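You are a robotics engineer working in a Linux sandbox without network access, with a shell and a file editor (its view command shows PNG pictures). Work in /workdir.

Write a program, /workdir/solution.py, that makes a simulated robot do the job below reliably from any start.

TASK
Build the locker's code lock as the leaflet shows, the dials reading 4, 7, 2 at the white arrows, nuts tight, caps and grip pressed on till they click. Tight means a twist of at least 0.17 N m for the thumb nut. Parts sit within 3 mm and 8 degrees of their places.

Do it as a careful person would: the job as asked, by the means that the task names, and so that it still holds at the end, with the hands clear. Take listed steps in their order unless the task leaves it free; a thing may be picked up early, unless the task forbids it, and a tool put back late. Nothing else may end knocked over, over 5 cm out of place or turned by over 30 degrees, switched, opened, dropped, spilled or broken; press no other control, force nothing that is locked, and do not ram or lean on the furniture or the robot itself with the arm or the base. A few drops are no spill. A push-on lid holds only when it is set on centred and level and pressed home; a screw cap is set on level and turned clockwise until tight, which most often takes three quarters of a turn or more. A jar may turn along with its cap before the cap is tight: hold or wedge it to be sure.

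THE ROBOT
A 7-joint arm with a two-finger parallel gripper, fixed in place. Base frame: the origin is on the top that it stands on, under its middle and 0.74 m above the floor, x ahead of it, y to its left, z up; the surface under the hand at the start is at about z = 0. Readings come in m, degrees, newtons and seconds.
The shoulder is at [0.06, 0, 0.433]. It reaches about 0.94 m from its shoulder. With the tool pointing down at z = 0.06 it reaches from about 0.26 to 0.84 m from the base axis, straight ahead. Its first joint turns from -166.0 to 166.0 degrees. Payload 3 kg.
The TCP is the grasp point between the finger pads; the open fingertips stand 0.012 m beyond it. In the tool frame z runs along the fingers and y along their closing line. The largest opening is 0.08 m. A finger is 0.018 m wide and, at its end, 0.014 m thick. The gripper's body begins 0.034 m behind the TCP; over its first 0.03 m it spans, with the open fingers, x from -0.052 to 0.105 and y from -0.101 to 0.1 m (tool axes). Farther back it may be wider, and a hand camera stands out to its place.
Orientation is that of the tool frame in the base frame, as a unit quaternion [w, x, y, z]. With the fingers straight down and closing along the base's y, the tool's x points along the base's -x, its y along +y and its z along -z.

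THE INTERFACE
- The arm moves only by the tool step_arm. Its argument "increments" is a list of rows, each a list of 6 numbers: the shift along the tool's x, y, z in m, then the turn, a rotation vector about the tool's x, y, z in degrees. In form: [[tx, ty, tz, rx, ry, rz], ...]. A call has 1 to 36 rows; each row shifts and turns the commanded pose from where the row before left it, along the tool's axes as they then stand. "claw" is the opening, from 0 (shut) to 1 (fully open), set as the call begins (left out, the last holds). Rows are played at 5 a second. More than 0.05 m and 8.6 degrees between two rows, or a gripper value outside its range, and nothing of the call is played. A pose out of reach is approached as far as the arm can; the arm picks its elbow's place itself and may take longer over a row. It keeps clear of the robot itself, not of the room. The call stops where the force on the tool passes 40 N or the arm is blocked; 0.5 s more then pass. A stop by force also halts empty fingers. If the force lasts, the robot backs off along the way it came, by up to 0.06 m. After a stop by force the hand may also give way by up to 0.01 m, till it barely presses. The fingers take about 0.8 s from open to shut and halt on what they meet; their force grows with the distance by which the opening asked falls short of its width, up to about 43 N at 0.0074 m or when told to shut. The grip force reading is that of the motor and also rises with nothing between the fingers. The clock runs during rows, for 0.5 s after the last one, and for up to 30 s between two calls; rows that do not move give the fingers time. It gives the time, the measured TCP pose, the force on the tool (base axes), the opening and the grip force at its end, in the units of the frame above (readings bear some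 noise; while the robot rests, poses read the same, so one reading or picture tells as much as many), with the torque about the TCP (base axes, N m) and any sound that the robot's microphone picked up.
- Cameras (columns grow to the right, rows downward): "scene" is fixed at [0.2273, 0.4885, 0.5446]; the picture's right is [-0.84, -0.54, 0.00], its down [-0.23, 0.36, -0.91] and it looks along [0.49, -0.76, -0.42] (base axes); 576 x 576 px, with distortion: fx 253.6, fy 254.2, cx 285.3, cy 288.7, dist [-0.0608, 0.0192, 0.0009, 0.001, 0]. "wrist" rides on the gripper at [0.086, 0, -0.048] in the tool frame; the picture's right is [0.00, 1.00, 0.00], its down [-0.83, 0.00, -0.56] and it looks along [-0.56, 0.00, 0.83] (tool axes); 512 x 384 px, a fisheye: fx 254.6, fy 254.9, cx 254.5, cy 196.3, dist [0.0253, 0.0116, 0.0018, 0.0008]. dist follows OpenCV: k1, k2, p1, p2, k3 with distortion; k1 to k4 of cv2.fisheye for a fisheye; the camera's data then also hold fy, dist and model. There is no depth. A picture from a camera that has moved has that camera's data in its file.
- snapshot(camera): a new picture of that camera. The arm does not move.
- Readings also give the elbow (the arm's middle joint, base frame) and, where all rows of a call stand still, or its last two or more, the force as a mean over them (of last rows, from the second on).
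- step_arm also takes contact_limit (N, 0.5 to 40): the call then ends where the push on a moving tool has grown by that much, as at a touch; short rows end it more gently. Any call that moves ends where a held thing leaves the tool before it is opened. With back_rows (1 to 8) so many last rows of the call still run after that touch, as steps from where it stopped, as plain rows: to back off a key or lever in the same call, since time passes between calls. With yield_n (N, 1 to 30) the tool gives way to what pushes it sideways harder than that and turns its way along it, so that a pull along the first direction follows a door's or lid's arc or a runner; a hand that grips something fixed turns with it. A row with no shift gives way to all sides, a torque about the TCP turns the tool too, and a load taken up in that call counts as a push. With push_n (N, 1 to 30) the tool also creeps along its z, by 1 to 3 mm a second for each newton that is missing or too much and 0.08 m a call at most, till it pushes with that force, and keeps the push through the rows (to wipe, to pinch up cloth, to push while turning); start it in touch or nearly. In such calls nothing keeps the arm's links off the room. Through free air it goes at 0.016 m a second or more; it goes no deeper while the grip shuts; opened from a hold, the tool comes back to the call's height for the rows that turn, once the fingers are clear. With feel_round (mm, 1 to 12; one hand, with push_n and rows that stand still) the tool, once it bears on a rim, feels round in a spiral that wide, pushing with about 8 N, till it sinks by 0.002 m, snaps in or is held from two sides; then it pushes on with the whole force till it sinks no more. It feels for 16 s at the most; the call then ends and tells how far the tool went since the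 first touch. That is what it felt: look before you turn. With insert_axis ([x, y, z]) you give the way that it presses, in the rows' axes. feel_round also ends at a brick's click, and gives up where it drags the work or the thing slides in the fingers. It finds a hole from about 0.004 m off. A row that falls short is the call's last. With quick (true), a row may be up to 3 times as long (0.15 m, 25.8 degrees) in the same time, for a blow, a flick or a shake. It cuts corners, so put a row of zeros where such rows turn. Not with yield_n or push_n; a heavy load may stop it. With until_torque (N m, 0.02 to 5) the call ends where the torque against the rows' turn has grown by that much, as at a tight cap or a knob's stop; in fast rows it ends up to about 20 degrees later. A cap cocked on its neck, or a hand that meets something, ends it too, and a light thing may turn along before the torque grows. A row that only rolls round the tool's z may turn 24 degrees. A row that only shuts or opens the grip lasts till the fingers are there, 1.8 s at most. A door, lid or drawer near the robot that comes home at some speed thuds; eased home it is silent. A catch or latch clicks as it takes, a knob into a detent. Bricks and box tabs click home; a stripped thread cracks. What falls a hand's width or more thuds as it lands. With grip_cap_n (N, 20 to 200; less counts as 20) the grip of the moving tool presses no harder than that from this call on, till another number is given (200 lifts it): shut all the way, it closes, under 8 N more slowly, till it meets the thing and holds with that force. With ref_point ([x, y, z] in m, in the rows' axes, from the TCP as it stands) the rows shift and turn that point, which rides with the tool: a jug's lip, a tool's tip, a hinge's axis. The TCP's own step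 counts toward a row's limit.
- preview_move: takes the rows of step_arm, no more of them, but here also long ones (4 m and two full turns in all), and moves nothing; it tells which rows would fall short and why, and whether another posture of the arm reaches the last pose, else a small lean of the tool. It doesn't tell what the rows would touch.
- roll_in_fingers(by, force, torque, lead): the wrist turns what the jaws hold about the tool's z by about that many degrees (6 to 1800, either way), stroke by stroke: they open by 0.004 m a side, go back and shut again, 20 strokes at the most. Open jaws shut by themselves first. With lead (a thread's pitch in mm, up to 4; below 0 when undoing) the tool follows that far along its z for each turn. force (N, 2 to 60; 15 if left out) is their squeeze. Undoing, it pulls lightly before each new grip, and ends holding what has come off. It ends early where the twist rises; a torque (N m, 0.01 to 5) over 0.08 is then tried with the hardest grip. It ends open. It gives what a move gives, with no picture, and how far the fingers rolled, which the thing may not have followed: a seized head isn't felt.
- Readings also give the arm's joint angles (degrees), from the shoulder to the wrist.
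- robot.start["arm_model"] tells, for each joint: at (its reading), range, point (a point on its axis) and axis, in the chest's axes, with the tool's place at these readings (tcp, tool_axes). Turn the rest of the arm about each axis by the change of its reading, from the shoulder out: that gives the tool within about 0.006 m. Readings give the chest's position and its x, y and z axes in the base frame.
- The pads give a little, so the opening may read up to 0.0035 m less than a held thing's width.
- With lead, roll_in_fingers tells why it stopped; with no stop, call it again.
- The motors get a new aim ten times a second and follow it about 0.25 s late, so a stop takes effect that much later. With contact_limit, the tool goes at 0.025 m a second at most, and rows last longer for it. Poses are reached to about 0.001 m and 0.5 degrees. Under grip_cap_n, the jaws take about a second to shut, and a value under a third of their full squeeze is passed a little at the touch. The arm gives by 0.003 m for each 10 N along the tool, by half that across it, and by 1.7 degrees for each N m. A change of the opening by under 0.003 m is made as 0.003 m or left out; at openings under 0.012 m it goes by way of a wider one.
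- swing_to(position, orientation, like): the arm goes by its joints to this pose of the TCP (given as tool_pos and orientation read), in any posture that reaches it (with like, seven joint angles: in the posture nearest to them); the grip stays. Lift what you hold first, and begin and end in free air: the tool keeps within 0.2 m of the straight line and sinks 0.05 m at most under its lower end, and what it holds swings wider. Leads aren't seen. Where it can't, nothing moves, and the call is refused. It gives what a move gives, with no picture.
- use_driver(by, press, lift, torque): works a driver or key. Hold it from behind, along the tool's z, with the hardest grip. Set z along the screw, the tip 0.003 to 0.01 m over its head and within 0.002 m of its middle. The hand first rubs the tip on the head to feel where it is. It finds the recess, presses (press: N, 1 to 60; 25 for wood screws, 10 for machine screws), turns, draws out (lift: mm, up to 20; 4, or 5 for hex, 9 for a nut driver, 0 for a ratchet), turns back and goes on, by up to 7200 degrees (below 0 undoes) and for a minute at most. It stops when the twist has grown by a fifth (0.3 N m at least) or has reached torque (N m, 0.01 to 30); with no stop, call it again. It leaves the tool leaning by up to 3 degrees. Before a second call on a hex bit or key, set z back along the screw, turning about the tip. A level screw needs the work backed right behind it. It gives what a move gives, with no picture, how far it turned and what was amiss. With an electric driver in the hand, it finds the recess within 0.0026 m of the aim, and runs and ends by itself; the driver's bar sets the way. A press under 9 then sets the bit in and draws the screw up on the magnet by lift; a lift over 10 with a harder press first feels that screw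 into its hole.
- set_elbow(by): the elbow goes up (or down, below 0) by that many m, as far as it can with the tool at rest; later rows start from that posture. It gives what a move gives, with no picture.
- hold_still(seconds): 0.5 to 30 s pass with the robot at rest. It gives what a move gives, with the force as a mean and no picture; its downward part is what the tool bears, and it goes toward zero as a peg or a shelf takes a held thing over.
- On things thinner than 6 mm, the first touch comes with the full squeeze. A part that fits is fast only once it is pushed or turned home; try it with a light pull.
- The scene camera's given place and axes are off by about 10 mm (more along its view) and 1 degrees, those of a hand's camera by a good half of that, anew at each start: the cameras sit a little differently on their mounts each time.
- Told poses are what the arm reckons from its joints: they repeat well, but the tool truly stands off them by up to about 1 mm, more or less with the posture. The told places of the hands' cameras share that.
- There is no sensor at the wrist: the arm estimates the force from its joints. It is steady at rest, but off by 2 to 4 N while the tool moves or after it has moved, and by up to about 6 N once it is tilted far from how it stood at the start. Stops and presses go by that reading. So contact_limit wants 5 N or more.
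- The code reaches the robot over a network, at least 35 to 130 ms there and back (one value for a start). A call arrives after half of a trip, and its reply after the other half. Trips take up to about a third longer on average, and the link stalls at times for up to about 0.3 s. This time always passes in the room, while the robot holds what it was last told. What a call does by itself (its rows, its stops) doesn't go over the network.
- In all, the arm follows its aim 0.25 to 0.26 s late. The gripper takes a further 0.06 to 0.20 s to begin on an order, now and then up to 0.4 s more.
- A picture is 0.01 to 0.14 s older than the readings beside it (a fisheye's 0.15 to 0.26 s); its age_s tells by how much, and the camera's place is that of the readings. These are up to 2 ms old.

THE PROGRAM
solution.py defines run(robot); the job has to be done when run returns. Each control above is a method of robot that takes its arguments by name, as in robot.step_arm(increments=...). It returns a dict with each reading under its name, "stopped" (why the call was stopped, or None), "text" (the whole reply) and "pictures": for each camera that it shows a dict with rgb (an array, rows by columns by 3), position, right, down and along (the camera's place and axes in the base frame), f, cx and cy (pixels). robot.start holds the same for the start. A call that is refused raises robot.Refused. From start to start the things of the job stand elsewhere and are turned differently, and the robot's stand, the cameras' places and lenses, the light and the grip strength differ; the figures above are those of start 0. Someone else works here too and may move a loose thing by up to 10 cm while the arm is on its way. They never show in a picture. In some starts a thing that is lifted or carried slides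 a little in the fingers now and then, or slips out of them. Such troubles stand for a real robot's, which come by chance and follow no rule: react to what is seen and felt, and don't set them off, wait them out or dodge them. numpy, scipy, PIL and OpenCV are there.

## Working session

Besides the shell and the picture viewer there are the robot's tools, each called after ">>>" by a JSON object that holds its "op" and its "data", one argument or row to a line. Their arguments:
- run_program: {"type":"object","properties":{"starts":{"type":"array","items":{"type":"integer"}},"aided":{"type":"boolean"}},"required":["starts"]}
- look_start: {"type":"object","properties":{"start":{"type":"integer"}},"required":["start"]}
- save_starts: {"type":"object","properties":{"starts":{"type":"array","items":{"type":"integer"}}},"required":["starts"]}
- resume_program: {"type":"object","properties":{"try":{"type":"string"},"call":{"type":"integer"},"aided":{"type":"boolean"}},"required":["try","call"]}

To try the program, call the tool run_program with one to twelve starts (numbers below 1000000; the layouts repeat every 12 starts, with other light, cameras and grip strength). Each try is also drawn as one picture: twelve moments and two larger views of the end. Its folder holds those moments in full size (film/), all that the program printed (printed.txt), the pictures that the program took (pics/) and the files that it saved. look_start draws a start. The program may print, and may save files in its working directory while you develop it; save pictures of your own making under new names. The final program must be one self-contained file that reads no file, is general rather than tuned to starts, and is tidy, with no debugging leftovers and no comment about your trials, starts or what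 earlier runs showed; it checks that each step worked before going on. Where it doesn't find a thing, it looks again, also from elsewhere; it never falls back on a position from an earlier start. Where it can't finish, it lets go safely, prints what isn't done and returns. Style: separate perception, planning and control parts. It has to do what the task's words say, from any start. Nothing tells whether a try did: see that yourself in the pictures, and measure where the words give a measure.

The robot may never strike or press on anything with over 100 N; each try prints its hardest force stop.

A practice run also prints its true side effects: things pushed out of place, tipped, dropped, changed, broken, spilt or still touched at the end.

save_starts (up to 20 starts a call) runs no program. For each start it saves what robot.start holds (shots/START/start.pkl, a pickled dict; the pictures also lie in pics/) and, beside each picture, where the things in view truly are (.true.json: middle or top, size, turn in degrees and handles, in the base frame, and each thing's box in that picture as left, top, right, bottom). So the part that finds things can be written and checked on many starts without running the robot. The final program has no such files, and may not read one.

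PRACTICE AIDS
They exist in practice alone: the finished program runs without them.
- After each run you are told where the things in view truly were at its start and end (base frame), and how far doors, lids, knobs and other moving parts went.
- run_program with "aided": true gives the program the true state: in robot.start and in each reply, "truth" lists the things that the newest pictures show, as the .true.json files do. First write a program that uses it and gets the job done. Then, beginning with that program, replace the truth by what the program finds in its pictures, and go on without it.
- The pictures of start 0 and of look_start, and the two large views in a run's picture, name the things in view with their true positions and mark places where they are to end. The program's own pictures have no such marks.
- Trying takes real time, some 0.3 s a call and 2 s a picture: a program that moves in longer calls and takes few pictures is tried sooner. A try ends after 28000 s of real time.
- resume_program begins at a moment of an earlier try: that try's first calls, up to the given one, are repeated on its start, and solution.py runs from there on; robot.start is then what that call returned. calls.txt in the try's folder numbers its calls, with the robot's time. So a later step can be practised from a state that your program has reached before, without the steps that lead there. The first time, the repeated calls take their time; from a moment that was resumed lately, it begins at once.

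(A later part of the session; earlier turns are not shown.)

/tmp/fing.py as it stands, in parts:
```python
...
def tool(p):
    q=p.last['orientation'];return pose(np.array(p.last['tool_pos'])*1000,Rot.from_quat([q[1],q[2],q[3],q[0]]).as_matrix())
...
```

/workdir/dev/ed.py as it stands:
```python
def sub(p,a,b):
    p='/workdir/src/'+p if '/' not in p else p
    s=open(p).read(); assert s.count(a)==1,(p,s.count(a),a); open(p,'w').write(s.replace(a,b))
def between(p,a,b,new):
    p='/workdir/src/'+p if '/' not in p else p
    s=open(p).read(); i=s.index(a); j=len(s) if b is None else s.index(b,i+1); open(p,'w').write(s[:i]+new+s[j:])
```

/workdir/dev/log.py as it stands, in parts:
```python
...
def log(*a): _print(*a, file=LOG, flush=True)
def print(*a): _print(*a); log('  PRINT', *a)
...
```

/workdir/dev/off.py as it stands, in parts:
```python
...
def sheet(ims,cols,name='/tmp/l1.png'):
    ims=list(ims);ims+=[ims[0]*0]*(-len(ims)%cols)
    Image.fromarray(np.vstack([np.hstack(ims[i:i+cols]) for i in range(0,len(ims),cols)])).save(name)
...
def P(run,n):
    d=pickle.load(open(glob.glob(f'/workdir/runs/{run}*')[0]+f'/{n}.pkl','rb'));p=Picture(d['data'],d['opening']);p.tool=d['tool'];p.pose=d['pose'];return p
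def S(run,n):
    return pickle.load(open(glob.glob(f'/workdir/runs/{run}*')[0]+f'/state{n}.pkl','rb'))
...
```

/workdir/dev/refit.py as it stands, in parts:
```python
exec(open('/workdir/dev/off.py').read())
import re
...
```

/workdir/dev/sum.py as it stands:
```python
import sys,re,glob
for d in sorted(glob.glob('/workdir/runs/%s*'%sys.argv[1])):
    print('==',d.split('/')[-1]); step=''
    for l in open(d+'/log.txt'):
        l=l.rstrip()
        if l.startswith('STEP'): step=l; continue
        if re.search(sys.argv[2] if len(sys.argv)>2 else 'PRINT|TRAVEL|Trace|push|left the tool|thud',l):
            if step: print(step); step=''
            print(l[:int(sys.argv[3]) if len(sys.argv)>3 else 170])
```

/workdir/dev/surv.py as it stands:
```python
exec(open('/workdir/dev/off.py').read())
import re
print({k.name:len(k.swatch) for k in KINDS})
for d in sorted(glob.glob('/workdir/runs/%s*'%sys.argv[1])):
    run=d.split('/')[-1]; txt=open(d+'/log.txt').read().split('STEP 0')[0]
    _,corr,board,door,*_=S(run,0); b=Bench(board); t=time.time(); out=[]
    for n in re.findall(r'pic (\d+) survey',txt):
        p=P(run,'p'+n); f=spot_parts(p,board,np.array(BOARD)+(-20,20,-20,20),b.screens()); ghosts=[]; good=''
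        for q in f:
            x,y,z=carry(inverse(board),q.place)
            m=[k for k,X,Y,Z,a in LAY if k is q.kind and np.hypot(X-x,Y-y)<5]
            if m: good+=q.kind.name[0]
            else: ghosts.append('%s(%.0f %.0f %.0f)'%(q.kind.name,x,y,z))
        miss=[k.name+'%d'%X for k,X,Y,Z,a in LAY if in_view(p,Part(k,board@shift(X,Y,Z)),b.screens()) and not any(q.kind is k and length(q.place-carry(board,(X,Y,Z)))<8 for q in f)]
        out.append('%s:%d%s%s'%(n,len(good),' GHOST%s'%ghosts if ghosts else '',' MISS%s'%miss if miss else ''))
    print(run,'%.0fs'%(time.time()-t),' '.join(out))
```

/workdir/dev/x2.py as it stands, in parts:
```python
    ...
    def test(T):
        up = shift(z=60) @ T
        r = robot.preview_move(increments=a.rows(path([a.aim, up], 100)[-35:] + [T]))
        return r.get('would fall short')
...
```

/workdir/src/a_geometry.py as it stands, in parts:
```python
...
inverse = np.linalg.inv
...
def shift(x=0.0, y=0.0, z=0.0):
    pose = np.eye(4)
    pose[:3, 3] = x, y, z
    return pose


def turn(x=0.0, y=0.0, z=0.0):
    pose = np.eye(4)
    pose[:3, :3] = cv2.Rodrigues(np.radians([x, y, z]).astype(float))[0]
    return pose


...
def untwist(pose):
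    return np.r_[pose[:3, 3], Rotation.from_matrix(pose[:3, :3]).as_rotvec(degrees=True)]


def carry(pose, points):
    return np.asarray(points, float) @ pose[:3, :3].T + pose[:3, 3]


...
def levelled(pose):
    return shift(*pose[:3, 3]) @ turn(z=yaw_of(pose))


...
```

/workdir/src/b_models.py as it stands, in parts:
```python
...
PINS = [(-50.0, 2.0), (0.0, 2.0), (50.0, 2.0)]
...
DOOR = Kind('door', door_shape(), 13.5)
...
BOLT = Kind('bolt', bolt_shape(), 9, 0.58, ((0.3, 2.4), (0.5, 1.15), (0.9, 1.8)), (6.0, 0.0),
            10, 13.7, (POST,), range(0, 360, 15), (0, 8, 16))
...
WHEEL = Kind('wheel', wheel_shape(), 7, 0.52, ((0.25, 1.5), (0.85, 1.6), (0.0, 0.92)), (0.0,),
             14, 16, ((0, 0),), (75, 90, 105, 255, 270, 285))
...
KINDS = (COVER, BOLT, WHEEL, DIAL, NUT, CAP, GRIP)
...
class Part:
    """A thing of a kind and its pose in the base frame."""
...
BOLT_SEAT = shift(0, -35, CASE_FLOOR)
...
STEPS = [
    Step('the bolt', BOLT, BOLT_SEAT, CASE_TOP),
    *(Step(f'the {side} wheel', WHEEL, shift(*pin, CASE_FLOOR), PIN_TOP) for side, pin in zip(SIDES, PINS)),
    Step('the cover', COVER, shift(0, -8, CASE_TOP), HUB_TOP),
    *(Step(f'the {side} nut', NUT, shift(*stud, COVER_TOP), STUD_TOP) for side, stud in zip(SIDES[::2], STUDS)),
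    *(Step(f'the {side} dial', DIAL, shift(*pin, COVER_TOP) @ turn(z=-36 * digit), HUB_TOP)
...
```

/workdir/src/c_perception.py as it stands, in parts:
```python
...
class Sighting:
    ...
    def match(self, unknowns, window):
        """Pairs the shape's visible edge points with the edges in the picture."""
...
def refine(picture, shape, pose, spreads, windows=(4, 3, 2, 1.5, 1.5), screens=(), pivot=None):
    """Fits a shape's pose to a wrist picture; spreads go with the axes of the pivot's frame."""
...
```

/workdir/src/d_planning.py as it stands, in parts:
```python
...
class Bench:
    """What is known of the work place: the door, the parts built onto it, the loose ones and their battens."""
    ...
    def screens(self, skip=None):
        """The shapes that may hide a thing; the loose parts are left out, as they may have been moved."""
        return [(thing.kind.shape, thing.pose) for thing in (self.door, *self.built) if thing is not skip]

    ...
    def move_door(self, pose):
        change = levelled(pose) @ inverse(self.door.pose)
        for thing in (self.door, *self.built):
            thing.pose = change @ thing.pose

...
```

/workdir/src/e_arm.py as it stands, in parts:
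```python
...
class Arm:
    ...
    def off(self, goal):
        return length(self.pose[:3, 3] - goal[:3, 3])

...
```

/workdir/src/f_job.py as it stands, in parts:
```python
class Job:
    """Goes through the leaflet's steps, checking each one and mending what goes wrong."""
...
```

>>> {"op": "run_program", "data": {
  "starts": [40,43,44,45]
}}

```text
start 40: the program ran to its end; ended at 1143 s after 516 calls; force stops 3, the hardest at 40 N; side effects: none; picture: runs/028_start40/film.png
truly, at the start (base frame, m): small locker door middle [0.273, 0.442, 0.042], turned -91.0 degrees; lock bolt middle [0.398, 0.755, 0.035], turned -91.0 degrees; lock cover middle [0.423, 0.179, 0.024], turned -91.0 degrees; notched wheel middle [0.236, 0.632, 0.029], turned -41.0 degrees; number dial middle [0.33, 0.251, 0.018], turned -71.0 degrees; notched wheel middle [0.306, 0.631, 0.029], turned -126.0 degrees; number dial middle [0.329, 0.181, 0.018], turned -171.0 degrees; notched wheel middle [0.376, 0.63, 0.029], turned 9.0 degrees; number dial middle [0.328, 0.111, 0.018], turned 39.0 degrees; dial cap middle [0.255, 0.252, 0.019], turned -91.0 degrees; dial cap middle [0.255, 0.192, 0.019], turned -91.0 degrees; dial cap middle [0.254, 0.132, 0.019], turned -91.0 degrees; thumb nut middle [0.317, 0.711, 0.019], turned -91.0 degrees; thumb nut middle [0.318, 0.776, 0.019], turned -91.0 degrees; bolt grip middle [0.247, 0.712, 0.021], turned -91.0 degrees; cream work board middle [0.303, 0.441, 0.01], turned -91.0 degrees
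truly, at the end (base frame, m): small locker door middle [0.274, 0.443, 0.042], turned -91.0 degrees; lock bolt middle [0.24, 0.444, 0.046], turned -90.0 degrees; lock cover middle [0.267, 0.443, 0.046], turned -91.0 degrees; number dial middle [0.278, 0.493, 0.056], turned 125.0 degrees; number dial middle [0.277, 0.443, 0.056], turned 17.0 degrees; number dial middle [0.275, 0.393, 0.056], turned -164.0 degrees; dial cap middle [0.277, 0.493, 0.069], turned -61.0 degrees; dial cap middle [0.276, 0.443, 0.069], turned -120.0 degrees; dial cap middle [0.275, 0.393, 0.069], turned -15.0 degrees; thumb nut middle [0.269, 0.539, 0.057], turned 155.0 degrees; thumb nut middle [0.266, 0.347, 0.056], turned 163.0 degrees; bolt grip middle [0.249, 0.419, 0.061], turned -151.0 degrees; cream work board middle [0.303, 0.442, 0.01], turned -91.0 degrees; code lock leaflet middle [0.59, 0.45, 0.133], turned -90.0 degrees
solution.py:370: RuntimeWarning: Mean of empty slice.
  if (one.kind.shape.distance(points) < -1).mean() > 0.1:
  ret = ret.dtype.type(ret / rcount)
the left nut: the left nut is not seen in its place
The lock is built.

start 43: the program ran to its end; ended at 561 s after 220 calls; force stops 0; side effects: none; picture: runs/028_start43/film.png
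truly, at the start (base frame, m): small locker door middle [0.552, 0.143, 0.042], turned -3.0 degrees; lock bolt middle [0.243, 0.279, 0.035], turned -3.0 degrees; lock cover middle [0.819, 0.285, 0.024], turned -3.0 degrees; notched wheel middle [0.36, 0.112, 0.029], turned 47.0 degrees; number dial middle [0.745, 0.194, 0.018], turned 17.0 degrees; notched wheel middle [0.364, 0.182, 0.029], turned -38.0 degrees; number dial middle [0.815, 0.191, 0.018], turned -83.0 degrees; notched wheel middle [0.367, 0.252, 0.029], turned 97.0 degrees; number dial middle [0.885, 0.188, 0.018], turned 127.0 degrees; dial cap middle [0.741, 0.119, 0.019], turned -3.0 degrees; dial cap middle [0.801, 0.116, 0.019], turned -3.0 degrees; dial cap middle [0.861, 0.114, 0.019], turned -3.0 degrees; thumb nut middle [0.284, 0.196, 0.019], turned -3.0 degrees; thumb nut middle [0.219, 0.199, 0.019], turned -3.0 degrees; bolt grip middle [0.281, 0.126, 0.021], turned -3.0 degrees; cream work board middle [0.554, 0.173, 0.01], turned -3.0 degrees
truly, at the end (base frame, m): small locker door middle [0.552, 0.143, 0.042], turned -3.0 degrees; lock bolt middle [0.55, 0.108, 0.046], turned -3.0 degrees; lock cover middle [0.552, 0.135, 0.046], turned -2.0 degrees; notched wheel middle [0.552, 0.145, 0.046], turned -4.0 degrees; number dial middle [0.745, 0.194, 0.018], turned 17.0 degrees; notched wheel middle [0.502, 0.148, 0.046], turned -3.0 degrees; number dial middle [0.815, 0.191, 0.018], turned -83.0 degrees; notched wheel middle [0.603, 0.143, 0.046], turned -2.0 degrees; number dial middle [0.885, 0.188, 0.018], turned 127.0 degrees; dial cap middle [0.741, 0.119, 0.019], turned -3.0 degrees; dial cap middle [0.801, 0.116, 0.019], turned -3.0 degrees; dial cap middle [0.861, 0.114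, 0.019], turned -3.0 degrees; thumb nut middle [0.241, 0.227, 0.019], turned -8.0 degrees; thumb nut middle [0.219, 0.199, 0.019], turned -3.0 degrees; bolt grip middle [0.281, 0.126, 0.021], turned -3.0 degrees; cream work board middle [0.554, 0.173, 0.01], turned -3.0 degrees
solution.py:370: RuntimeWarning: Mean of empty slice.
  if (one.kind.shape.distance(points) < -1).mean() > 0.1:
  ret = ret.dtype.type(ret / rcount)
the middle wheel: the turn of the wheel could not be read
the left nut: the thumb nut lies where it cannot be taken
the left nut: the thumb nut lies where it cannot be taken
the left nut: the thumb nut lies where it cannot be taken
the left nut: the thumb nut lies where it cannot be taken
the left nut: the thumb nut lies where it cannot be taken
the left nut: the thumb nut lies where it cannot be taken
the left nut: the thumb nut lies where it cannot be taken
the left nut: the thumb nut lies where it cannot be taken
Not done: the left nut, the right nut, the left dial, the middle dial, the right dial, the left cap, the middle cap, the right cap, the grip

start 44: the program ran to its end; ended at 1607 s after 773 calls; force stops 9, the hardest at 40 N; side effects: none; picture: runs/028_start44/film.png
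truly, at the start (base frame, m): small locker door middle [0.559, 0.154, 0.042], turned -177.0 degrees; lock bolt middle [0.88, 0.051, 0.035], turned -177.0 degrees; lock cover middle [0.308, -0.016, 0.024], turned -177.0 degrees; notched wheel middle [0.746, 0.204, 0.029], turned -127.0 degrees; number dial middle [0.372, 0.082, 0.018], turned -157.0 degrees; notched wheel middle [0.75, 0.134, 0.029], turned 148.0 degrees; number dial middle [0.303, 0.078, 0.018], turned 103.0 degrees; notched wheel middle [0.754, 0.065, 0.029], turned -77.0 degrees; number dial middle [0.233, 0.074, 0.018], turned -47.0 degrees; dial cap middle [0.368, 0.157, 0.019], turned -177.0 degrees; dial cap middle [0.308, 0.154, 0.019], turned -177.0 degrees; dial cap middle [0.248, 0.15, 0.019], turned -177.0 degrees; thumb nut middle [0.83, 0.129, 0.019], turned -177.0 degrees; thumb nut middle [0.895, 0.133, 0.019], turned -177.0 degrees; bolt grip middle [0.826, 0.199, 0.021], turned -177.0 degrees; code lock leaflet middle [0.547, -0.213, 0.133], turned -179.0 degrees
truly, at the end (base frame, m): small locker door middle [0.557, 0.152, 0.042], turned -177.0 degrees; lock bolt middle [0.555, 0.186, 0.046], turned -177.0 degrees; lock cover middle [0.556, 0.159, 0.046], turned -176.0 degrees; number dial middle [0.607, 0.153, 0.056], turned 38.0 degrees; number dial middle [0.558, 0.149, 0.056], turned -70.0 degrees; number dial middle [0.507, 0.146, 0.056], turned 112.0 degrees; dial cap middle [0.607, 0.153, 0.069], turned -162.0 degrees; dial cap middle [0.557, 0.15, 0.069], turned -177.0 degrees; dial cap middle [0.507, 0.147, 0.069], turned 98.0 degrees; thumb nut middle [0.653, 0.165, 0.056], turned 127.0 degrees; thumb nut middle [0.461, 0.153, 0.056], turned 53.0 degrees; bolt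 grip middle [0.531, 0.176, 0.061], turned 94.0 degrees; cream work board middle [0.56, 0.123, 0.01], turned -177.0 degrees; code lock leaflet middle [0.547, -0.213, 0.133], turned -179.0 degrees
solution.py:370: RuntimeWarning: Mean of empty slice.
  if (one.kind.shape.distance(points) < -1).mean() > 0.1:
  ret = ret.dtype.type(ret / rcount)
the left wheel: the turn of the wheel could not be read
the right wheel: the right wheel would not go in
the right wheel: the right wheel would not go in
the right nut: the right nut is not seen in its place
The lock is built.

start 45: the program ran to its end; ended at 1419 s after 620 calls; force stops 3, the hardest at 40 N; side effects: none; picture: runs/028_start45/film.png
truly, at the start (base frame, m): small locker door middle [0.271, 0.411, 0.042], turned -90.0 degrees; lock bolt middle [0.393, 0.725, 0.035], turned -90.0 degrees; lock cover middle [0.424, 0.15, 0.024], turned -90.0 degrees; notched wheel middle [0.232, 0.601, 0.029], turned -40.0 degrees; number dial middle [0.331, 0.22, 0.018], turned -70.0 degrees; notched wheel middle [0.302, 0.6, 0.029], turned -125.0 degrees; number dial middle [0.33, 0.15, 0.018], turned -170.0 degrees; notched wheel middle [0.372, 0.601, 0.029], turned 10.0 degrees; number dial middle [0.33, 0.08, 0.018], turned 40.0 degrees; dial cap middle [0.256, 0.221, 0.019], turned -90.0 degrees; dial cap middle [0.255, 0.161, 0.019], turned -90.0 degrees; dial cap middle [0.255, 0.101, 0.019], turned -90.0 degrees; thumb nut middle [0.312, 0.681, 0.019], turned -90.0 degrees; thumb nut middle [0.312, 0.746, 0.019], turned -90.0 degrees; bolt grip middle [0.242, 0.681, 0.021], turned -90.0 degrees; cream work board middle [0.301, 0.411, 0.01], turned -90.0 degrees
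truly, at the end (base frame, m): small locker door middle [0.272, 0.411, 0.042], turned -90.0 degrees; lock bolt middle [0.236, 0.411, 0.046], turned -92.0 degrees; lock cover middle [0.263, 0.412, 0.046], turned -90.0 degrees; number dial middle [0.275, 0.462, 0.056], turned 126.0 degrees; number dial middle [0.274, 0.411, 0.056], turned 17.0 degrees; number dial middle [0.273, 0.362, 0.056], turned -162.0 degrees; dial cap middle [0.274, 0.461, 0.069], turned -46.0 degrees; dial cap middle [0.274, 0.411, 0.069], turned -30.0 degrees; dial cap middle [0.274, 0.361, 0.069], turned -31.0 degrees; thumb nut middle [0.266, 0.507, 0.056], turned -139.0 degrees; thumb nut middle [0.264, 0.316, 0.057], turned -129.0 degrees; bolt grip middle [0.244, 0.386, 0.061], turned -136.0 degrees; cream work board middle [0.301, 0.411, 0.01], turned -90.0 degrees; code lock leaflet middle [0.59, 0.45, 0.133], turned -90.0 degrees
solution.py:370: RuntimeWarning: Mean of empty slice.
  if (one.kind.shape.distance(points) < -1).mean() > 0.1:
  ret = ret.dtype.type(ret / rcount)
the left nut: the left nut is not seen in its place
the right nut: stopped in row 7: the held thing left the tool; the commanded pose is now the measured one
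the right nut: the right nut is not fast yet
The lock is built.
```

```bash
cd /workdir && python3 dev/sum.py 028_start40 '!!|TRAVEL|SWING|PRINT' 190; awk '/STEP 5/{n++} /STEP 6/{exit} n>=1' runs/028_start40/log.txt | grep -v '!!' | cut -c1-140 | tail -42
```

```text
== 028_start40
STEP 5 the left nut call~143 t 310.4
    !! t378 stopped in row 24: the torque grew by the amount asked; the commanded pose is now the measured one [] op 22.9 at 268.1 537.7 65.6
    !! t400 stopped in row 10: the torque grew by the amount asked; the commanded pose is now the measured one [] op 23.1 at 267.6 537.7 64.9
  PRINT the left nut: the left nut is not seen in its place
STEP 5 the left nut call~192 t 425.9
    !! t452 stopped in row 9: the torque grew by the amount asked; the commanded pose is now the measured one [] op 22.3 at 269.6 538.2 67.3
    !! t524 stopped in row 24: the torque grew by the amount asked; the commanded pose is now the measured one [] op 22.3 at 268.4 537.3 64.4
STEP 6 the right nut call~230 t 537.3
    !! t745 stopped in row 30: the torque grew by the amount asked; the commanded pose is now the measured one [] op 22.3 at 265.3 346.2 64.5
    !! t755 stopped in row 9: the torque grew by the amount asked; the commanded pose is now the measured one [] op 22.3 at 265.7 346.3 64.7
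STEP 10 the left cap call~382 t 908.9
    !! t948 None ['heard: snap'] op 0.0 at 277.9 492.3 87.6
    !! t949 stopped in row 2: the force on the tool passed its limit at 40 N (the readings are from after the stop); the commanded pose is now the measured one [] op 0.2 at 277.4 492.5 87.9
STEP 11 the middle cap call~407 t 952.2
    !! t996 None ['heard: snap'] op 0.0 at 278.0 442.8 87.5
    !! t997 stopped in row 2: the force on the tool passed its limit at 40 N (the readings are from after the stop); the commanded pose is now the measured one [] op 0.2 at 277.7 443.0 87.9
STEP 12 the right cap call~433 t 1000.5
    !! t1065 None ['heard: snap'] op 0.0 at 276.2 393.0 87.5
STEP 13 the grip call~472 t 1069.4
    !! t1126 None ['heard: snap'] op 0.0 at 249.7 417.5 81.9
    !! t1127 stopped in row 2: the force on the tool passed its limit at 40 N (the readings are from after the stop); the commanded pose is now the measured one [] op 0.0 at 249.9 417.7 82.1
STEP 9 the right dial call~512 t 1136.0
  PRINT The lock is built.
    roll -78>100 -0.0 0.7 -0.3 -0.4 0.3 100.3 F -3.5 -1.1 2.6 T 0.03 op 22.5 J 97 49 -25 113 43 28 26
    roll -97>100 0.0 0.6 -0.0 -0.4 -0.2 -74.2 F -1.2 -1.3 0.5 T -0.04 op 23.1 J 63 44 5 116 -9 21 -113
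  pic 36 see_seated c183 J 62 35 7 121 -9 26 -112
    see_door 0.0 0.6 0.2 -0.0 -0.0 -0.1 q 0.87
    fit see_seated -0.1 -0.1 4.9 0.0 0.0 0.0 q 0.79
    fit see_seated -0.1 -0.0 1.3 0.0 0.0 0.0 q 0.79
    fit see_seated -0.1 0.0 -2.2 0.0 0.0 0.0 q 0.79
  pic 37 see_seated c187 J 68 35 -1 119 1 26 79
    see_door -0.1 -0.3 0.1 0.0 -0.0 -0.0 q 0.88
    fit see_seated -0.1 -0.1 5.0 0.0 -0.0 0.0 q 0.72
    fit see_seated -0.1 -0.2 1.5 -0.0 -0.0 0.0 q 0.72
    fit see_seated -0.1 -0.2 -2.0 0.0 -0.0 0.0 q 0.72
  pic 38 see_seated c191 J 67 34 2 122 -2 24 -157
    see_door 1.0 0.2 0.0 -0.0 -0.0 0.1 q 0.90
    fit see_seated -0.5 -0.3 3.9 0.0 -0.0 0.0 q 0.70
    fit see_seated -0.5 -0.2 0.5 0.0 -0.0 0.0 q 0.70
    fit see_seated -0.6 -0.2 -3.1 0.0 -0.0 0.0 q 0.70
  SETBACK the left nut is not seen in its place
  PRINT the left nut: the left nut is not seen in its place
STEP 5 the left nut call~192 t 425.9
  pic 39 screw_on c196 J 68 40 0 118 -1 22 -44
    see_door -0.7 -0.2 -0.3 -0.0 0.0 -0.0 q 0.87
    sink 6.0 err -0.2 -0.6 0.4 F -1.9 1.6 1.6 
    roll 0>100 -0.3 0.9 1.1 -0.2 0.1 99.9 F -6.4 -2.4 1.9 T -0.04 op 23.1 J 87 46 -16 114 30 24 35
    roll -100>100 0.1 -1.1 -0.8 0.1 -0.1 -80.6 F 1.9 1.1 0.1 T -0.05 op 22.3 J 50 46 16 114 -29 24 -106
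    roll 0>35 -0.2 1.0 0.2 -0.1 -0.1 35.3 F 0.5 -2.0 2.2 T -0.06 op 22.3 J 57 44 10 115 -19 22 -77
    roll -89>100 -0.0 -0.2 -0.2 -0.1 -0.2 100.0 F 0.3 0.1 0.6 T -0.06 op 22.5 J 86 45 -14 115 28 23 36
    roll -78>100 0.0 -0.1 0.1 -0.4 0.1 99.9 F -0.9 0.9 1.1 T 0.06 op 22.3 J 85 45 -14 115 27 23 36
    roll -97>100 -0.3 0.7 -0.1 -0.2 0.4 100.3 F -2.3 -2.9 2.4 T -0.10 op 23.1 J 86 46 -15 114 28 24 36
    roll -86>100 -0.2 0.2 0.4 -0.1 -0.1 100.0 F -0.4 -0.2 0.6 T 0.07 op 23.1 J 85 46 -14 115 27 23 36
    roll -75>100 0.1 -0.3 0.1 -0.4 0.1 100.0 F -0.7 0.0 1.3 T 0.01 op 23.1 J 85 46 -14 115 27 23 36
    roll -94>100 0.4 0.3 0.1 -0.1 -0.2 31.3 F -1.5 0.6 1.9 T 0.01 op 22.3 J 71 44 -2 116 5 20 -17
  pic 40 see_seated c226 J 72 37 -3 116 3 27 -16
    see_door 0.0 0.5 -0.1 0.0 0.0 -0.0 q 0.92
    fit see_seated 0.0 0.1 1.6 0.0 -0.0 0.0 q 0.67
    fit see_seated 0.1 0.1 -1.9 0.0 -0.0 0.0 q 0.67
    fit see_seated 0.1 0.1 -5.4 0.0 -0.0 0.0 q 0.68
  pic 41 see_seated c230 J 66 34 3 121 -4 25 -130
    see_door -0.3 0.1 0.1 -0.0 -0.0 -0.0 q 0.89
    fit see_seated -0.0 -0.1 1.3 0.0 0.0 -0.0 q 0.74
    fit see_seated -0.1 -0.1 -2.2 0.0 0.0 -0.0 q 0.74
    fit see_seated 0.0 -0.0 4.6 0.0 0.0 -0.0 q 0.44
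```

```bash
cd /workdir && grep -h -A1 "snap" runs/028_start4[045]/log.txt | grep push | cut -c1-80; grep -B6 -A12 "left the tool" runs/028_start45/log.txt | cut -c1-150 | head -24;  awk '/STEP 3 /{n++} /STEP 4/{exit} n>=1' runs/028_start44/log.txt | cut -c1-120 | head -60
```

```text
    push 30.0 {} 0.4 -0.2 -0.6 F -5.5 -11.2 29.7
    push 30.0 {} 0.5 -0.2 -1.1 F -4.5 -9.3 30.3
    push 18.0 {} 0.1 0.3 -1.5 F -2.4 -4.2 17.6
    push 30.0 {} -0.4 -0.3 -0.9 F -2.8 -9.3 30.1
    push 30.0 {} 0.4 -0.2 -0.9 F -12.0 -1.7 29.4
    push 18.0 {} 0.2 0.2 -1.4 F -10.1 -0.1 19.6
    push 30.0 {} 0.0 -0.2 -1.1 F -9.3 -1.1 29.6
    push 18.0 {} 0.4 0.1 -1.3 F -4.8 -0.7 18.4
    push 30.0 {} -0.3 0.2 -0.9 F -5.4 -3.9 29.6
    push 30.0 {} 0.2 0.1 -1.2 F -3.1 -6.6 29.6
    push 30.0 {} 0.0 -0.1 -1.2 F -4.4 -3.5 31.3
    push 30.0 {} 0.0 -0.4 -0.9 F 0.1 -6.7 29.0
    sink 6.0 err -0.2 -0.4 0.9 F -0.2 1.9 0.7 
    sink 6.0 err -0.2 0.1 3.4 F -0.1 0.3 2.2 stop
  pic 44 inspect c259 J 91 60 -15 79 4 55 -40
  pic 45 grasp c261 J 79 52 -5 103 9 25 -67
    fit fit_standing -0.2 -0.1 -0.3 0.0 -0.0 -0.0 q 0.67
    sink 6.0 err -0.1 0.2 0.6 F 1.0 2.9 1.1 
    !! t581 stopped in row 7: the held thing left the tool; the commanded pose is now the measured one [] op 0.0 at 261.4 524.3 87.6
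    TRAVEL stopped in row 7: the held thing left the tool; the commanded pose is now the measured one from 241.7 600.0 26.1 h134(rel 61) lean 0 [78.2,
  SETBACK stopped in row 7: the held thing left the tool; the commanded pose is now the measured one
  PRINT the right nut: stopped in row 7: the held thing left the tool; the commanded pose is now the measured one
STEP 6 the right nut call~267 t 581.6
  pic 46 survey c269 J 70 10 -13 144 5 26 -73
  pic 47 survey c273 J 21 -6 -2 166 -0 19 -148
  pic 48 survey c278 J 68 48 1 80 -1 53 -98
    gone [] new ['thumb nut(-182 -15 -0)']
  pic 49 inspect c280 J 90 47 -10 105 -14 30 -71
  pic 50 grasp c282 J 75 51 -3 104 5 25 -66
    fit fit_standing -0.1 0.2 0.3 -0.0 -0.0 0.0 q 0.60
    sink 6.0 err 0.0 -0.4 0.5 F 0.0 2.2 0.5 
  pic 51 aim c288 J 62 26 -1 154 18 0 -61
    held -0.4 0.0 14.1 change -0.0 0.0 -0.1 -0.0 -0.0 0.0 q 0.83
    see_door -0.4 0.1 0.1 -0.0 0.0 -0.1 q 0.89
STEP 3 the right wheel call~118 t 251.6
  pic 26 inspect c120 J 24 59 -14 82 -5 43 -73
    orient 0.1 -0.0 -0.0 0.0 -0.0 101.0
  pic 27 grasp c124 J 5 58 1 85 -1 36 -174
    fit fit_standing -0.2 -0.4 0.3 0.0 -0.0 -0.0 q 0.70
    sink 6.0 err 0.2 -0.4 -0.3 F -0.3 1.8 1.9 
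  pic 28 aim c131 J 41 29 -18 138 33 16 -84
    held -0.3 -0.1 27.8 change -2.9 0.0 2.1 -0.0 -0.6 -0.1 q 0.62
    see_door -0.0 -0.1 0.1 0.0 0.0 0.1 q 0.84
    !! t287 stopped in row 4: the force on the tool passed its limit at 40 N (the readings are from after the stop); the
    sink 6.0 err 0.0 -0.1 42.9 F 2.0 3.0 -0.2 stop
    sink 12.0 err 0.1 -0.2 42.9 F 1.2 0.6 1.0 stop
    sink 6.0 err 0.2 0.3 43.0 F 0.6 1.2 -0.4 stop
    sink 6.0 err 0.3 -0.2 42.9 F 0.0 2.2 -0.4 stop
    !! t295 stopped in row 2: the force on the tool passed its limit at 40 N (the readings are from after the stop); the
    sink 6.0 err -1.9 -0.6 42.9 F 1.9 2.5 -1.3 stop
    sink 6.0 err 0.9 0.3 42.8 F -0.3 1.7 -1.6 stop
    !! t299 stopped in row 3: the force on the tool passed its limit at 40 N (the readings are from after the stop); the
    sink 6.0 err -1.0 0.3 42.8 F 1.4 3.1 0.1 stop
    !! t302 stopped in row 3: the force on the tool passed its limit at 40 N (the readings are from after the stop); the
    sink 6.0 err 1.0 -0.2 42.7 F 0.6 2.8 -1.2 stop
    sink 6.0 err -0.5 0.7 43.1 F -0.3 2.6 1.4 stop
    sink 6.0 err 0.1 -0.0 42.9 F 0.8 2.1 -1.2 stop
    !! t314 stopped in row 12: it sank and bears again, or is held from two sides; the commanded pose is now the measure
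    push 12.0 {'feel_round': 4} 1.6 4.7 -36.2 F 1.4 2.0 1.2
  pic 29 aim c155 J 38 28 -15 139 29 16 -82
    held -3.6 -0.0 29.9 change 0.1 0.0 0.0 -0.0 0.0 -0.0 q 0.62
    see_door 0.0 0.3 -0.0 0.0 -0.0 0.0 q 0.83
    !! t320 stopped in row 3: the force on the tool passed its limit at 40 N (the readings are from after the stop); the
    sink 6.0 err 0.6 0.7 42.9 F -0.7 2.8 1.0 stop
    sink 12.0 err -0.1 0.3 43.5 F 0.0 1.4 -2.4 stop
    sink 6.0 err 0.2 0.9 42.9 F 1.1 0.4 -1.3 stop
    sink 6.0 err 0.5 0.1 42.9 F 1.3 3.0 -0.6 stop
    sink 6.0 err 0.1 -0.6 42.9 F 0.0 0.9 -0.7 stop
    sink 6.0 err 0.0 0.4 42.9 F 1.0 1.1 -0.9 stop
    sink 6.0 err -0.2 -0.2 43.0 F -0.9 2.6 2.4 stop
    !! t335 stopped in row 3: the force on the tool passed its limit at 40 N (the readings are from after the stop); the
    sink 6.0 err -0.6 0.2 43.0 F -0.3 0.4 0.5 stop
    sink 6.0 err -0.3 -0.5 42.9 F 0.1 1.9 0.2 stop
    sink 6.0 err 0.1 0.6 42.8 F 0.2 1.4 0.1 stop
    !! t353 stopped in row 12: it sank and bears again, or is held from two sides; the commanded pose is now the measure
    push 12.0 {'feel_round': 4} 1.4 5.4 -36.2 F 0.2 0.4 1.0
  SETBACK the right wheel would not go in
  PRINT the right wheel: the right wheel would not go in
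    sink 6.0 err -0.2 -0.1 1.0 F 0.9 1.6 1.6 stop
STEP 3 the right wheel call~186 t 372.3
  pic 30 inspect c188 J 10 40 -8 130 -10 -4 -154
    orient -0.0 -0.0 -0.0 -0.0 -0.0 99.0
  pic 31 grasp c190 J -5 48 6 106 -10 26 -170
    fit fit_standing -0.0 0.1 -0.8 -0.0 0.0 -0.0 q 0.72
    sink 6.0 err 0.1 -0.4 -0.6 F -0.6 3.9 1.4 
  pic 32 aim c197 J 33 28 -11 139 22 14 -76
    held -0.2 0.1 27.5 change -0.0 -0.0 -0.1 0.0 -0.0 0.0 q 0.61
    see_door -0.2 -0.5 0.1 0.0 0.0 0.0 q 0.84
    sink 6.0 err 0.3 0.1 29.6 F 0.5 1.5 -1.4 stop
    sink 12.0 err 0.4 0.8 9.3 F 0.7 2.8 2.1 stop
    sink 6.0 err -0.0 0.6 9.2 F 0.6 5.9 0.5 stop
    sink 6.0 err 0.4 0.5 10.0 F 0.3 5.9 -0.2 stop
    sink 6.0 err 0.2 0.3 9.3 F 0.3 5.9 1.1 stop
    sink 6.0 err 0.3 -0.2 8.8 F 2.2 6.7 -3.1 stop
```

```bash
cd /workdir && awk '/STEP 3 /{n++} /STEP 4/{exit} n>=1' runs/028_start44/log.txt | cut -c1-120 | sed -n '61,150p' | grep -v "sink 6" ; python3 - <<'E'
exec(open('/workdir/dev/off.py').read())
run='028_start44'; door=S(run,3)[3]; ims=[]
for n in (27,28,32):
    p=P(run,'p%d'%n); ims.append(cv2.resize(p.data['rgb'][90:330,130:380],None,fx=1.6,fy=1.6,interpolation=cv2.INTER_CUBIC))
run='028_start43'
import re
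txt=open('runs/028_start43/log.txt').read(); print(txt[txt.index('STEP 2'):][:700])
n=re.findall(r'pic (\d+) inspect',txt[txt.index('STEP 2'):])[:3]
for k in n:
    p=P(run,'p'+k); ims.append(cv2.resize(p.data['rgb'][60:300,130:380],None,fx=1.6,fy=1.6,interpolation=cv2.INTER_CUBIC))
sheet(ims,3)
E
```

```text
    !! t428 stopped in row 12: it sank and bears again, or is held from two sides; the commanded pose is now the measure
    push 12.0 {'feel_round': 4} 0.3 -0.1 -0.6 F 0.0 0.5 -0.1
  pic 33 aim c221 J 30 28 -9 139 17 14 -73
    held -0.2 0.1 27.4 change -0.2 -0.0 -0.2 0.0 -0.1 0.0 q 0.60
    see_door 0.7 1.4 -0.2 0.0 -0.0 0.1 q 0.83
    sink 12.0 err 0.4 1.1 9.0 F 2.4 2.7 0.5 stop
    push 12.0 {'feel_round': 4} 0.3 -0.1 -0.5 F -0.9 7.0 4.0
  SETBACK the right wheel would not go in
  PRINT the right wheel: the right wheel would not go in
STEP 3 the right wheel call~252 t 494.0
  pic 34 inspect c254 J 8 40 -8 129 -27 -4 -139
    orient -0.0 -0.0 -0.0 -0.0 0.0 8.0
  pic 35 grasp c256 J -14 49 14 106 -24 28 -160
    fit fit_standing -0.4 0.0 -0.8 -0.0 -0.0 -0.0 q 0.73
  pic 36 aim c263 J 22 27 -3 140 6 13 -65
    held 0.9 -0.0 28.2 change -0.0 -0.0 -0.1 0.0 0.0 -0.0 q 0.64
    see_door 0.3 0.5 -0.0 0.0 -0.0 0.1 q 0.84
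    sink 12.0 err 0.3 1.0 1.5 F 3.0 5.7 2.8 
  pic 37 see_seated c272 J 45 36 -17 125 -3 30 -45
    see_door 0.2 -0.4 -0.0 -0.0 0.0 -0.1 q 0.87
    fit see_seated -0.1 -0.2 -0.1 0.0 0.0 0.0 q 0.73
    orient -0.1 -0.0 -0.0 0.0 0.0 3.0
STEP 2 the middle wheel call~99 t 199.6
  pic 26 inspect c101 J 28 26 0 150 -48 18 -12
    orient False
  pic 27 inspect c106 J 54 27 -24 154 -91 4 -5
    orient False
  SETBACK the turn of the wheel could not be read
  PRINT the middle wheel: the turn of the wheel could not be read
STEP 2 the middle wheel call~107 t 218.4
  pic 28 inspect c111 J 50 27 -21 153 -92 6 -4
    gone ['thumb nut(-270 40 0)'] new []
    orient False
  pic 29 inspect c115 J 11 25 2 153 76 14 9
    orient 0.0 -0.1 -0.0 -0.0 0.0 51.0
  pic 30 grasp c119 J 22 30 -2 162 -5 -12 -114
    fit fit_standing 0.2 0.2 0.0 -0.0 -0.0 -0.0 q 0.73
    sink 6.0 err 0.0 0.0 0.2 F -0.9 2.4 0.3 
  pic 31 aim c125 J 29 31 -10 132 16 18 
```

View /tmp/l1.png

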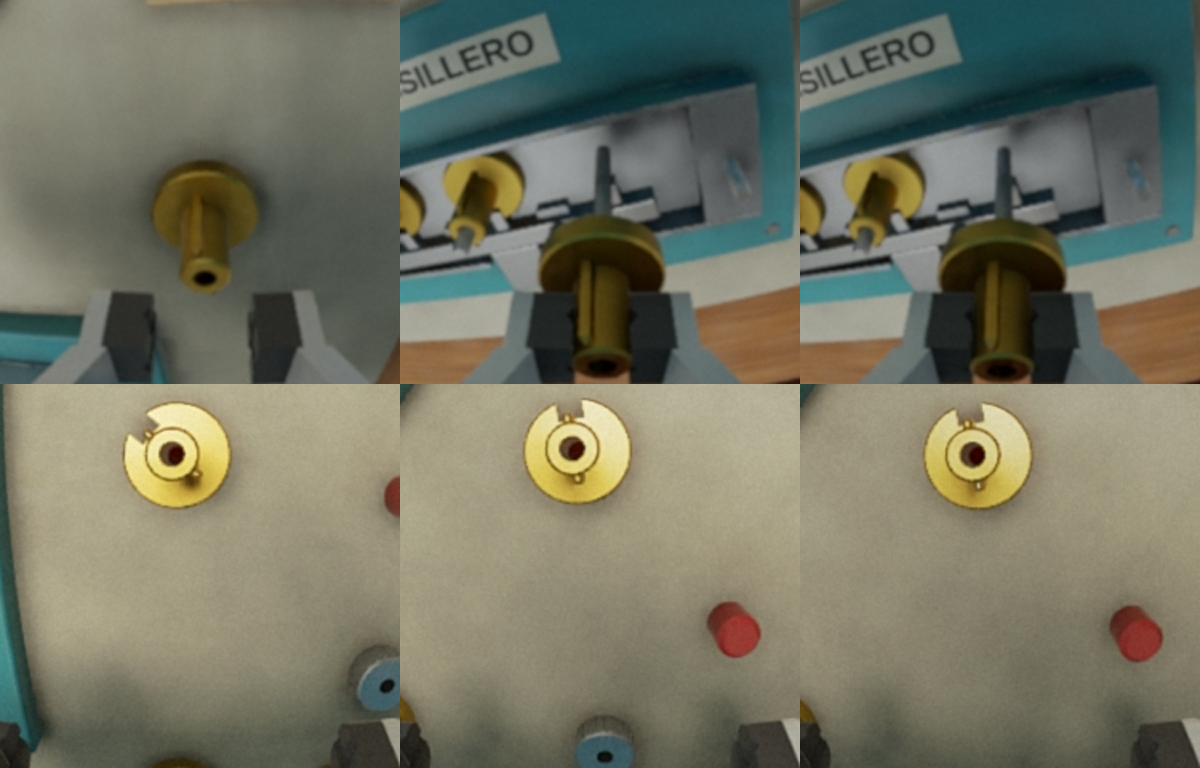

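```bash
cd /workdir
grep -h "held .* change" runs/02[0-8]*/log.txt | awk '{m=0; for(i=6;i<=8;i++){v=$i<0?-$i:$i; if(v>m)m=v}; r=$10<0?-$10:$10; if(m>1||r>2)print}' ; cat > dev/boltfit.py <<'E'
exec(open('/workdir/dev/off.py').read())
import re
for d in sorted(glob.glob('/workdir/runs/%s*'%sys.argv[1])):
    run=d.split('/')[-1]; lines=open(d+'/log.txt').read().splitlines(); step=0; out=[]
    for i,l in enumerate(lines):
        if l.startswith('STEP'): step=int(l.split()[1])
        m=re.match(r'  pic (\d+) aim',l)
        if m and 1<=step<=3:
            st=S(run,step); p=P(run,'p'+m[1]); b=Bench(st[2]); b.door.pose=st[3]; b.built=[Part({k.name:k for k in KINDS}[n],T) for n,T in st[5]]
            held=p.tool@shift(0,0,28)@turn(x=180); sc=[(WHEEL.shape,held)]
            pose,q=refine(p,DOOR.shape,b.door.pose,(0.4,0.4,0.15,0.05,0.05,0.2),(7,5,4,3,2,1.5,1.5),b.screens(b.door)+sc,b.door.pose@STEPS[step].seat); b.move_door(levelled(pose@STEPS[step].seat)@inverse(STEPS[step].seat))
            bolt=b.built[0]; e0=untwist(inverse(b.door.pose@BOLT_SEAT)@bolt.pose)
            T,qb=refine(p,BOLT.shape,bolt.pose,(1,1,.05,.01,.01,1),screens=b.screens(bolt)+sc)
            f=carry(inverse(b.door.pose)@T,(PINS[step-1][0],23.6,7))-(*PINS[step-1],0)
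            s=[float(x.split()[5]) for x in lines[i:i+6] if x.startswith('    sink')][:2]
            print(run,step,'before',e0[[0,1,5]].round(1),'now',untwist(inverse(b.door.pose@BOLT_SEAT)@T)[[0,1,5]].round(1),'q%.2f'%qb,'finger',f[:2].round(1),'sinks',s)
E
python3 dev/boltfit.py 02[68]
```

```text
    held 0.5 0.0 27.8 change 0.2 0.0 -0.9 0.0 -4.9 0.0 q 0.69
    held -0.4 0.0 13.5 change 1.4 0.0 -0.5 0.0 -0.1 -0.1 q 0.69
    held -0.0 0.0 14.4 change -2.3 0.0 0.6 -0.0 -0.1 -0.0 q 0.92
    held 0.2 -0.0 13.3 change -2.5 -0.0 0.9 -0.0 -0.6 0.0 q 0.98
    held 0.1 0.0 13.2 change -2.5 0.0 1.0 -0.0 -0.6 -0.0 q 0.99
    held -0.1 -0.0 13.2 change -2.5 -0.0 1.1 0.0 -0.4 0.0 q 0.99
    held 0.0 0.0 14.2 change -1.1 -0.0 -0.3 0.0 1.7 -0.0 q 0.94
    held 0.2 -0.0 13.5 change -0.7 0.0 1.7 -0.0 0.9 0.0 q 0.95
    held 0.8 0.0 22.2 change 2.3 -0.2 -0.8 0.0 -1.3 -0.0 q 0.84
    held 0.3 -0.0 21.6 change 0.6 -0.1 -1.1 0.0 1.2 -0.0 q 0.88
    held -0.1 0.0 22.0 change 0.6 -0.1 -1.4 0.0 0.7 -0.0 q 0.89
    held -1.1 -0.1 27.8 change -0.7 -0.1 9.5 0.0 0.3 -0.2 q 0.71
    held 0.1 -0.0 21.7 change 0.1 0.0 -1.1 -0.0 -0.1 -0.0 q 0.93
    held 14.5 21.9 25.2 change 1.3 -0.1 -1.1 -0.0 -0.1 0.2 q 0.77
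    held -0.1 -0.0 13.3 change 1.5 -0.0 -0.7 0.0 -0.8 0.1 q 0.69
    held -0.4 -0.0 13.6 change 2.2 -0.1 -0.9 -0.0 0.4 -0.1 q 0.64
    held 1.3 0.0 27.8 change -0.4 0.1 -0.4 -0.0 -2.3 0.7 q 0.70
    held 0.5 -0.0 13.0 change -1.2 0.2 -0.4 -0.0 -0.2 -0.1 q 0.87
    held -0.0 0.0 27.7 change 0.3 0.2 -1.4 -0.0 0.0 0.7 q 0.67
    held -0.4 -0.0 13.8 change 1.3 0.0 -0.5 0.0 1.1 0.2 q 0.78
    held 0.2 0.0 21.6 change 2.5 0.0 -0.3 -0.0 -11.3 0.0 q 0.91
    held -0.3 -0.1 27.8 change -2.9 0.0 2.1 -0.0 -0.6 -0.1 q 0.62
    held -0.5 -0.0 13.7 change 0.2 0.1 5.2 -0.0 1.8 -0.0 q 0.87
    held -0.1 -0.0 13.7 change -0.0 0.0 -0.0 -0.0 -9.6 -0.4 q 0.63
    held 0.0 0.0 14.1 change -0.1 0.1 1.3 -0.0 0.2 0.0 q 0.93
    held -0.3 -0.0 21.5 change -2.4 0.0 0.8 -0.0 0.9 -0.0 q 0.96
    held 0.1 0.0 27.7 change 0.6 0.1 -1.4 -0.0 -0.8 0.4 q 0.67
    held -0.5 0.0 13.5 change 2.9 -0.0 -1.5 -0.0 1.0 0.6 q 0.78
026_start28 1 before [-0.   0.  -0.2] now [ 0.2 -0.6 -0.7] q0.87 finger [  0.5 -13.4] sinks [1.5]
026_start28 2 before [-0.   0.  -0.2] now [-0.  -0.6 -0.5] q0.84 finger [  0.2 -14. ] sinks [42.3, 2.0]
026_start28 3 before [-0.   0.  -0.2] now [-0.4  0.3 -0.5] q0.76 finger [ -0.2 -13.5] sinks [44.5, 44.5]
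026_start32 1 before [-0.5  1.6  0.6] now [0.5 0.4 0.5] q0.81 finger [  0.3 -13.5] sinks [27.2, 1.5]
026_start32 2 before [-0.5  1.6  0.6] now [0.4 0.3 0.7] q0.81 finger [  0.1 -13.1] sinks [1.4]
026_start32 3 before [-0.5  1.6  0.6] now [-0.2  0.2  1. ] q0.80 finger [ -0.6 -12.3] sinks [1.9]
028_start40 1 before [-0.1  0.8  0.4] now [-0.1 -0.1  0.4] q0.90 finger [ -0.2 -13.8] sinks [24.8, 1.7]
028_start40 2 before [-0.1  0.8  0.4] now [-0.2 -0.1  0.4] q0.83 finger [ -0.3 -13.5] sinks [1.5]
028_start40 3 before [-0.1  0.8  0.4] now [-0.9  0.9  0.5] q0.75 finger [ -1.1 -12. ] sinks [2.2]
028_start43 1 before [ 0.1  0.1 -0.4] now [ 0.1  0.8 -0.6] q0.75 finger [  0.3 -12.1] sinks [2.2]
028_start43 2 before [ 0.1  0.1 -0.4] now [-0.   0.9 -0.7] q0.69 finger [  0.3 -12.5] sinks [2.1]
028_start43 3 before [ 0.1  0.1 -0.4] now [-0.8  0.9 -0.6] q0.68 finger [ -0.6 -13. ] sinks [43.6, 2.1]
028_start44 1 before [0.6 1.  2.3] now [0.2 0.1 1.7] q0.81 finger [ -0.4 -14.7] sinks [1.9]
028_start44 2 before [0.6 1.  2.3] now [ 0.1 -0.   1.9] q0.80 finger [ -0.7 -13.5] sinks [1.9]
028_start44 3 before [0.6 1.  2.3] now [-0.4  0.1  2.2] q0.85 finger [ -1.3 -11.4] sinks [42.9, 42.9]
028_start44 3 before [0.6 1.  2.3] now [-0.4  0.1  2.2] q0.84 finger [ -1.4 -11.4] sinks [42.9, 43.5]
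028_start44 3 before [0.6 1.  2.3] now [-0.4  0.1  2.1] q0.84 finger [ -1.4 -11.5] sinks [29.6, 9.3]
028_start44 3 before [0.6 1.  2.3] now [-0.2  0.1  2. ] q0.84 finger [ -1.  -11.6] sinks [16.8, 9.0]
028_start44 3 before [0.6 1.  2.3] now [0.  0.2 1.6] q0.83 finger [ -0.7 -11.9] sinks [36.8, 1.5]
028_start45 1 before [ 0.3  0.5 -0.1] now [ 0.4 -0.5 -0.6] q0.87 finger [  0.7 -13.4] sinks [2.2]
028_start45 2 before [ 0.3  0.5 -0.1] now [-0.2 -0.4 -0.6] q0.83 finger [  0.1 -13.8] sinks [9.6, 9.6]
028_start45 3 before [ 0.3  0.5 -0.1] now [-0.4  0.7 -0.4] q0.68 finger [ -0.2 -13.1] sinks [1.8]
```

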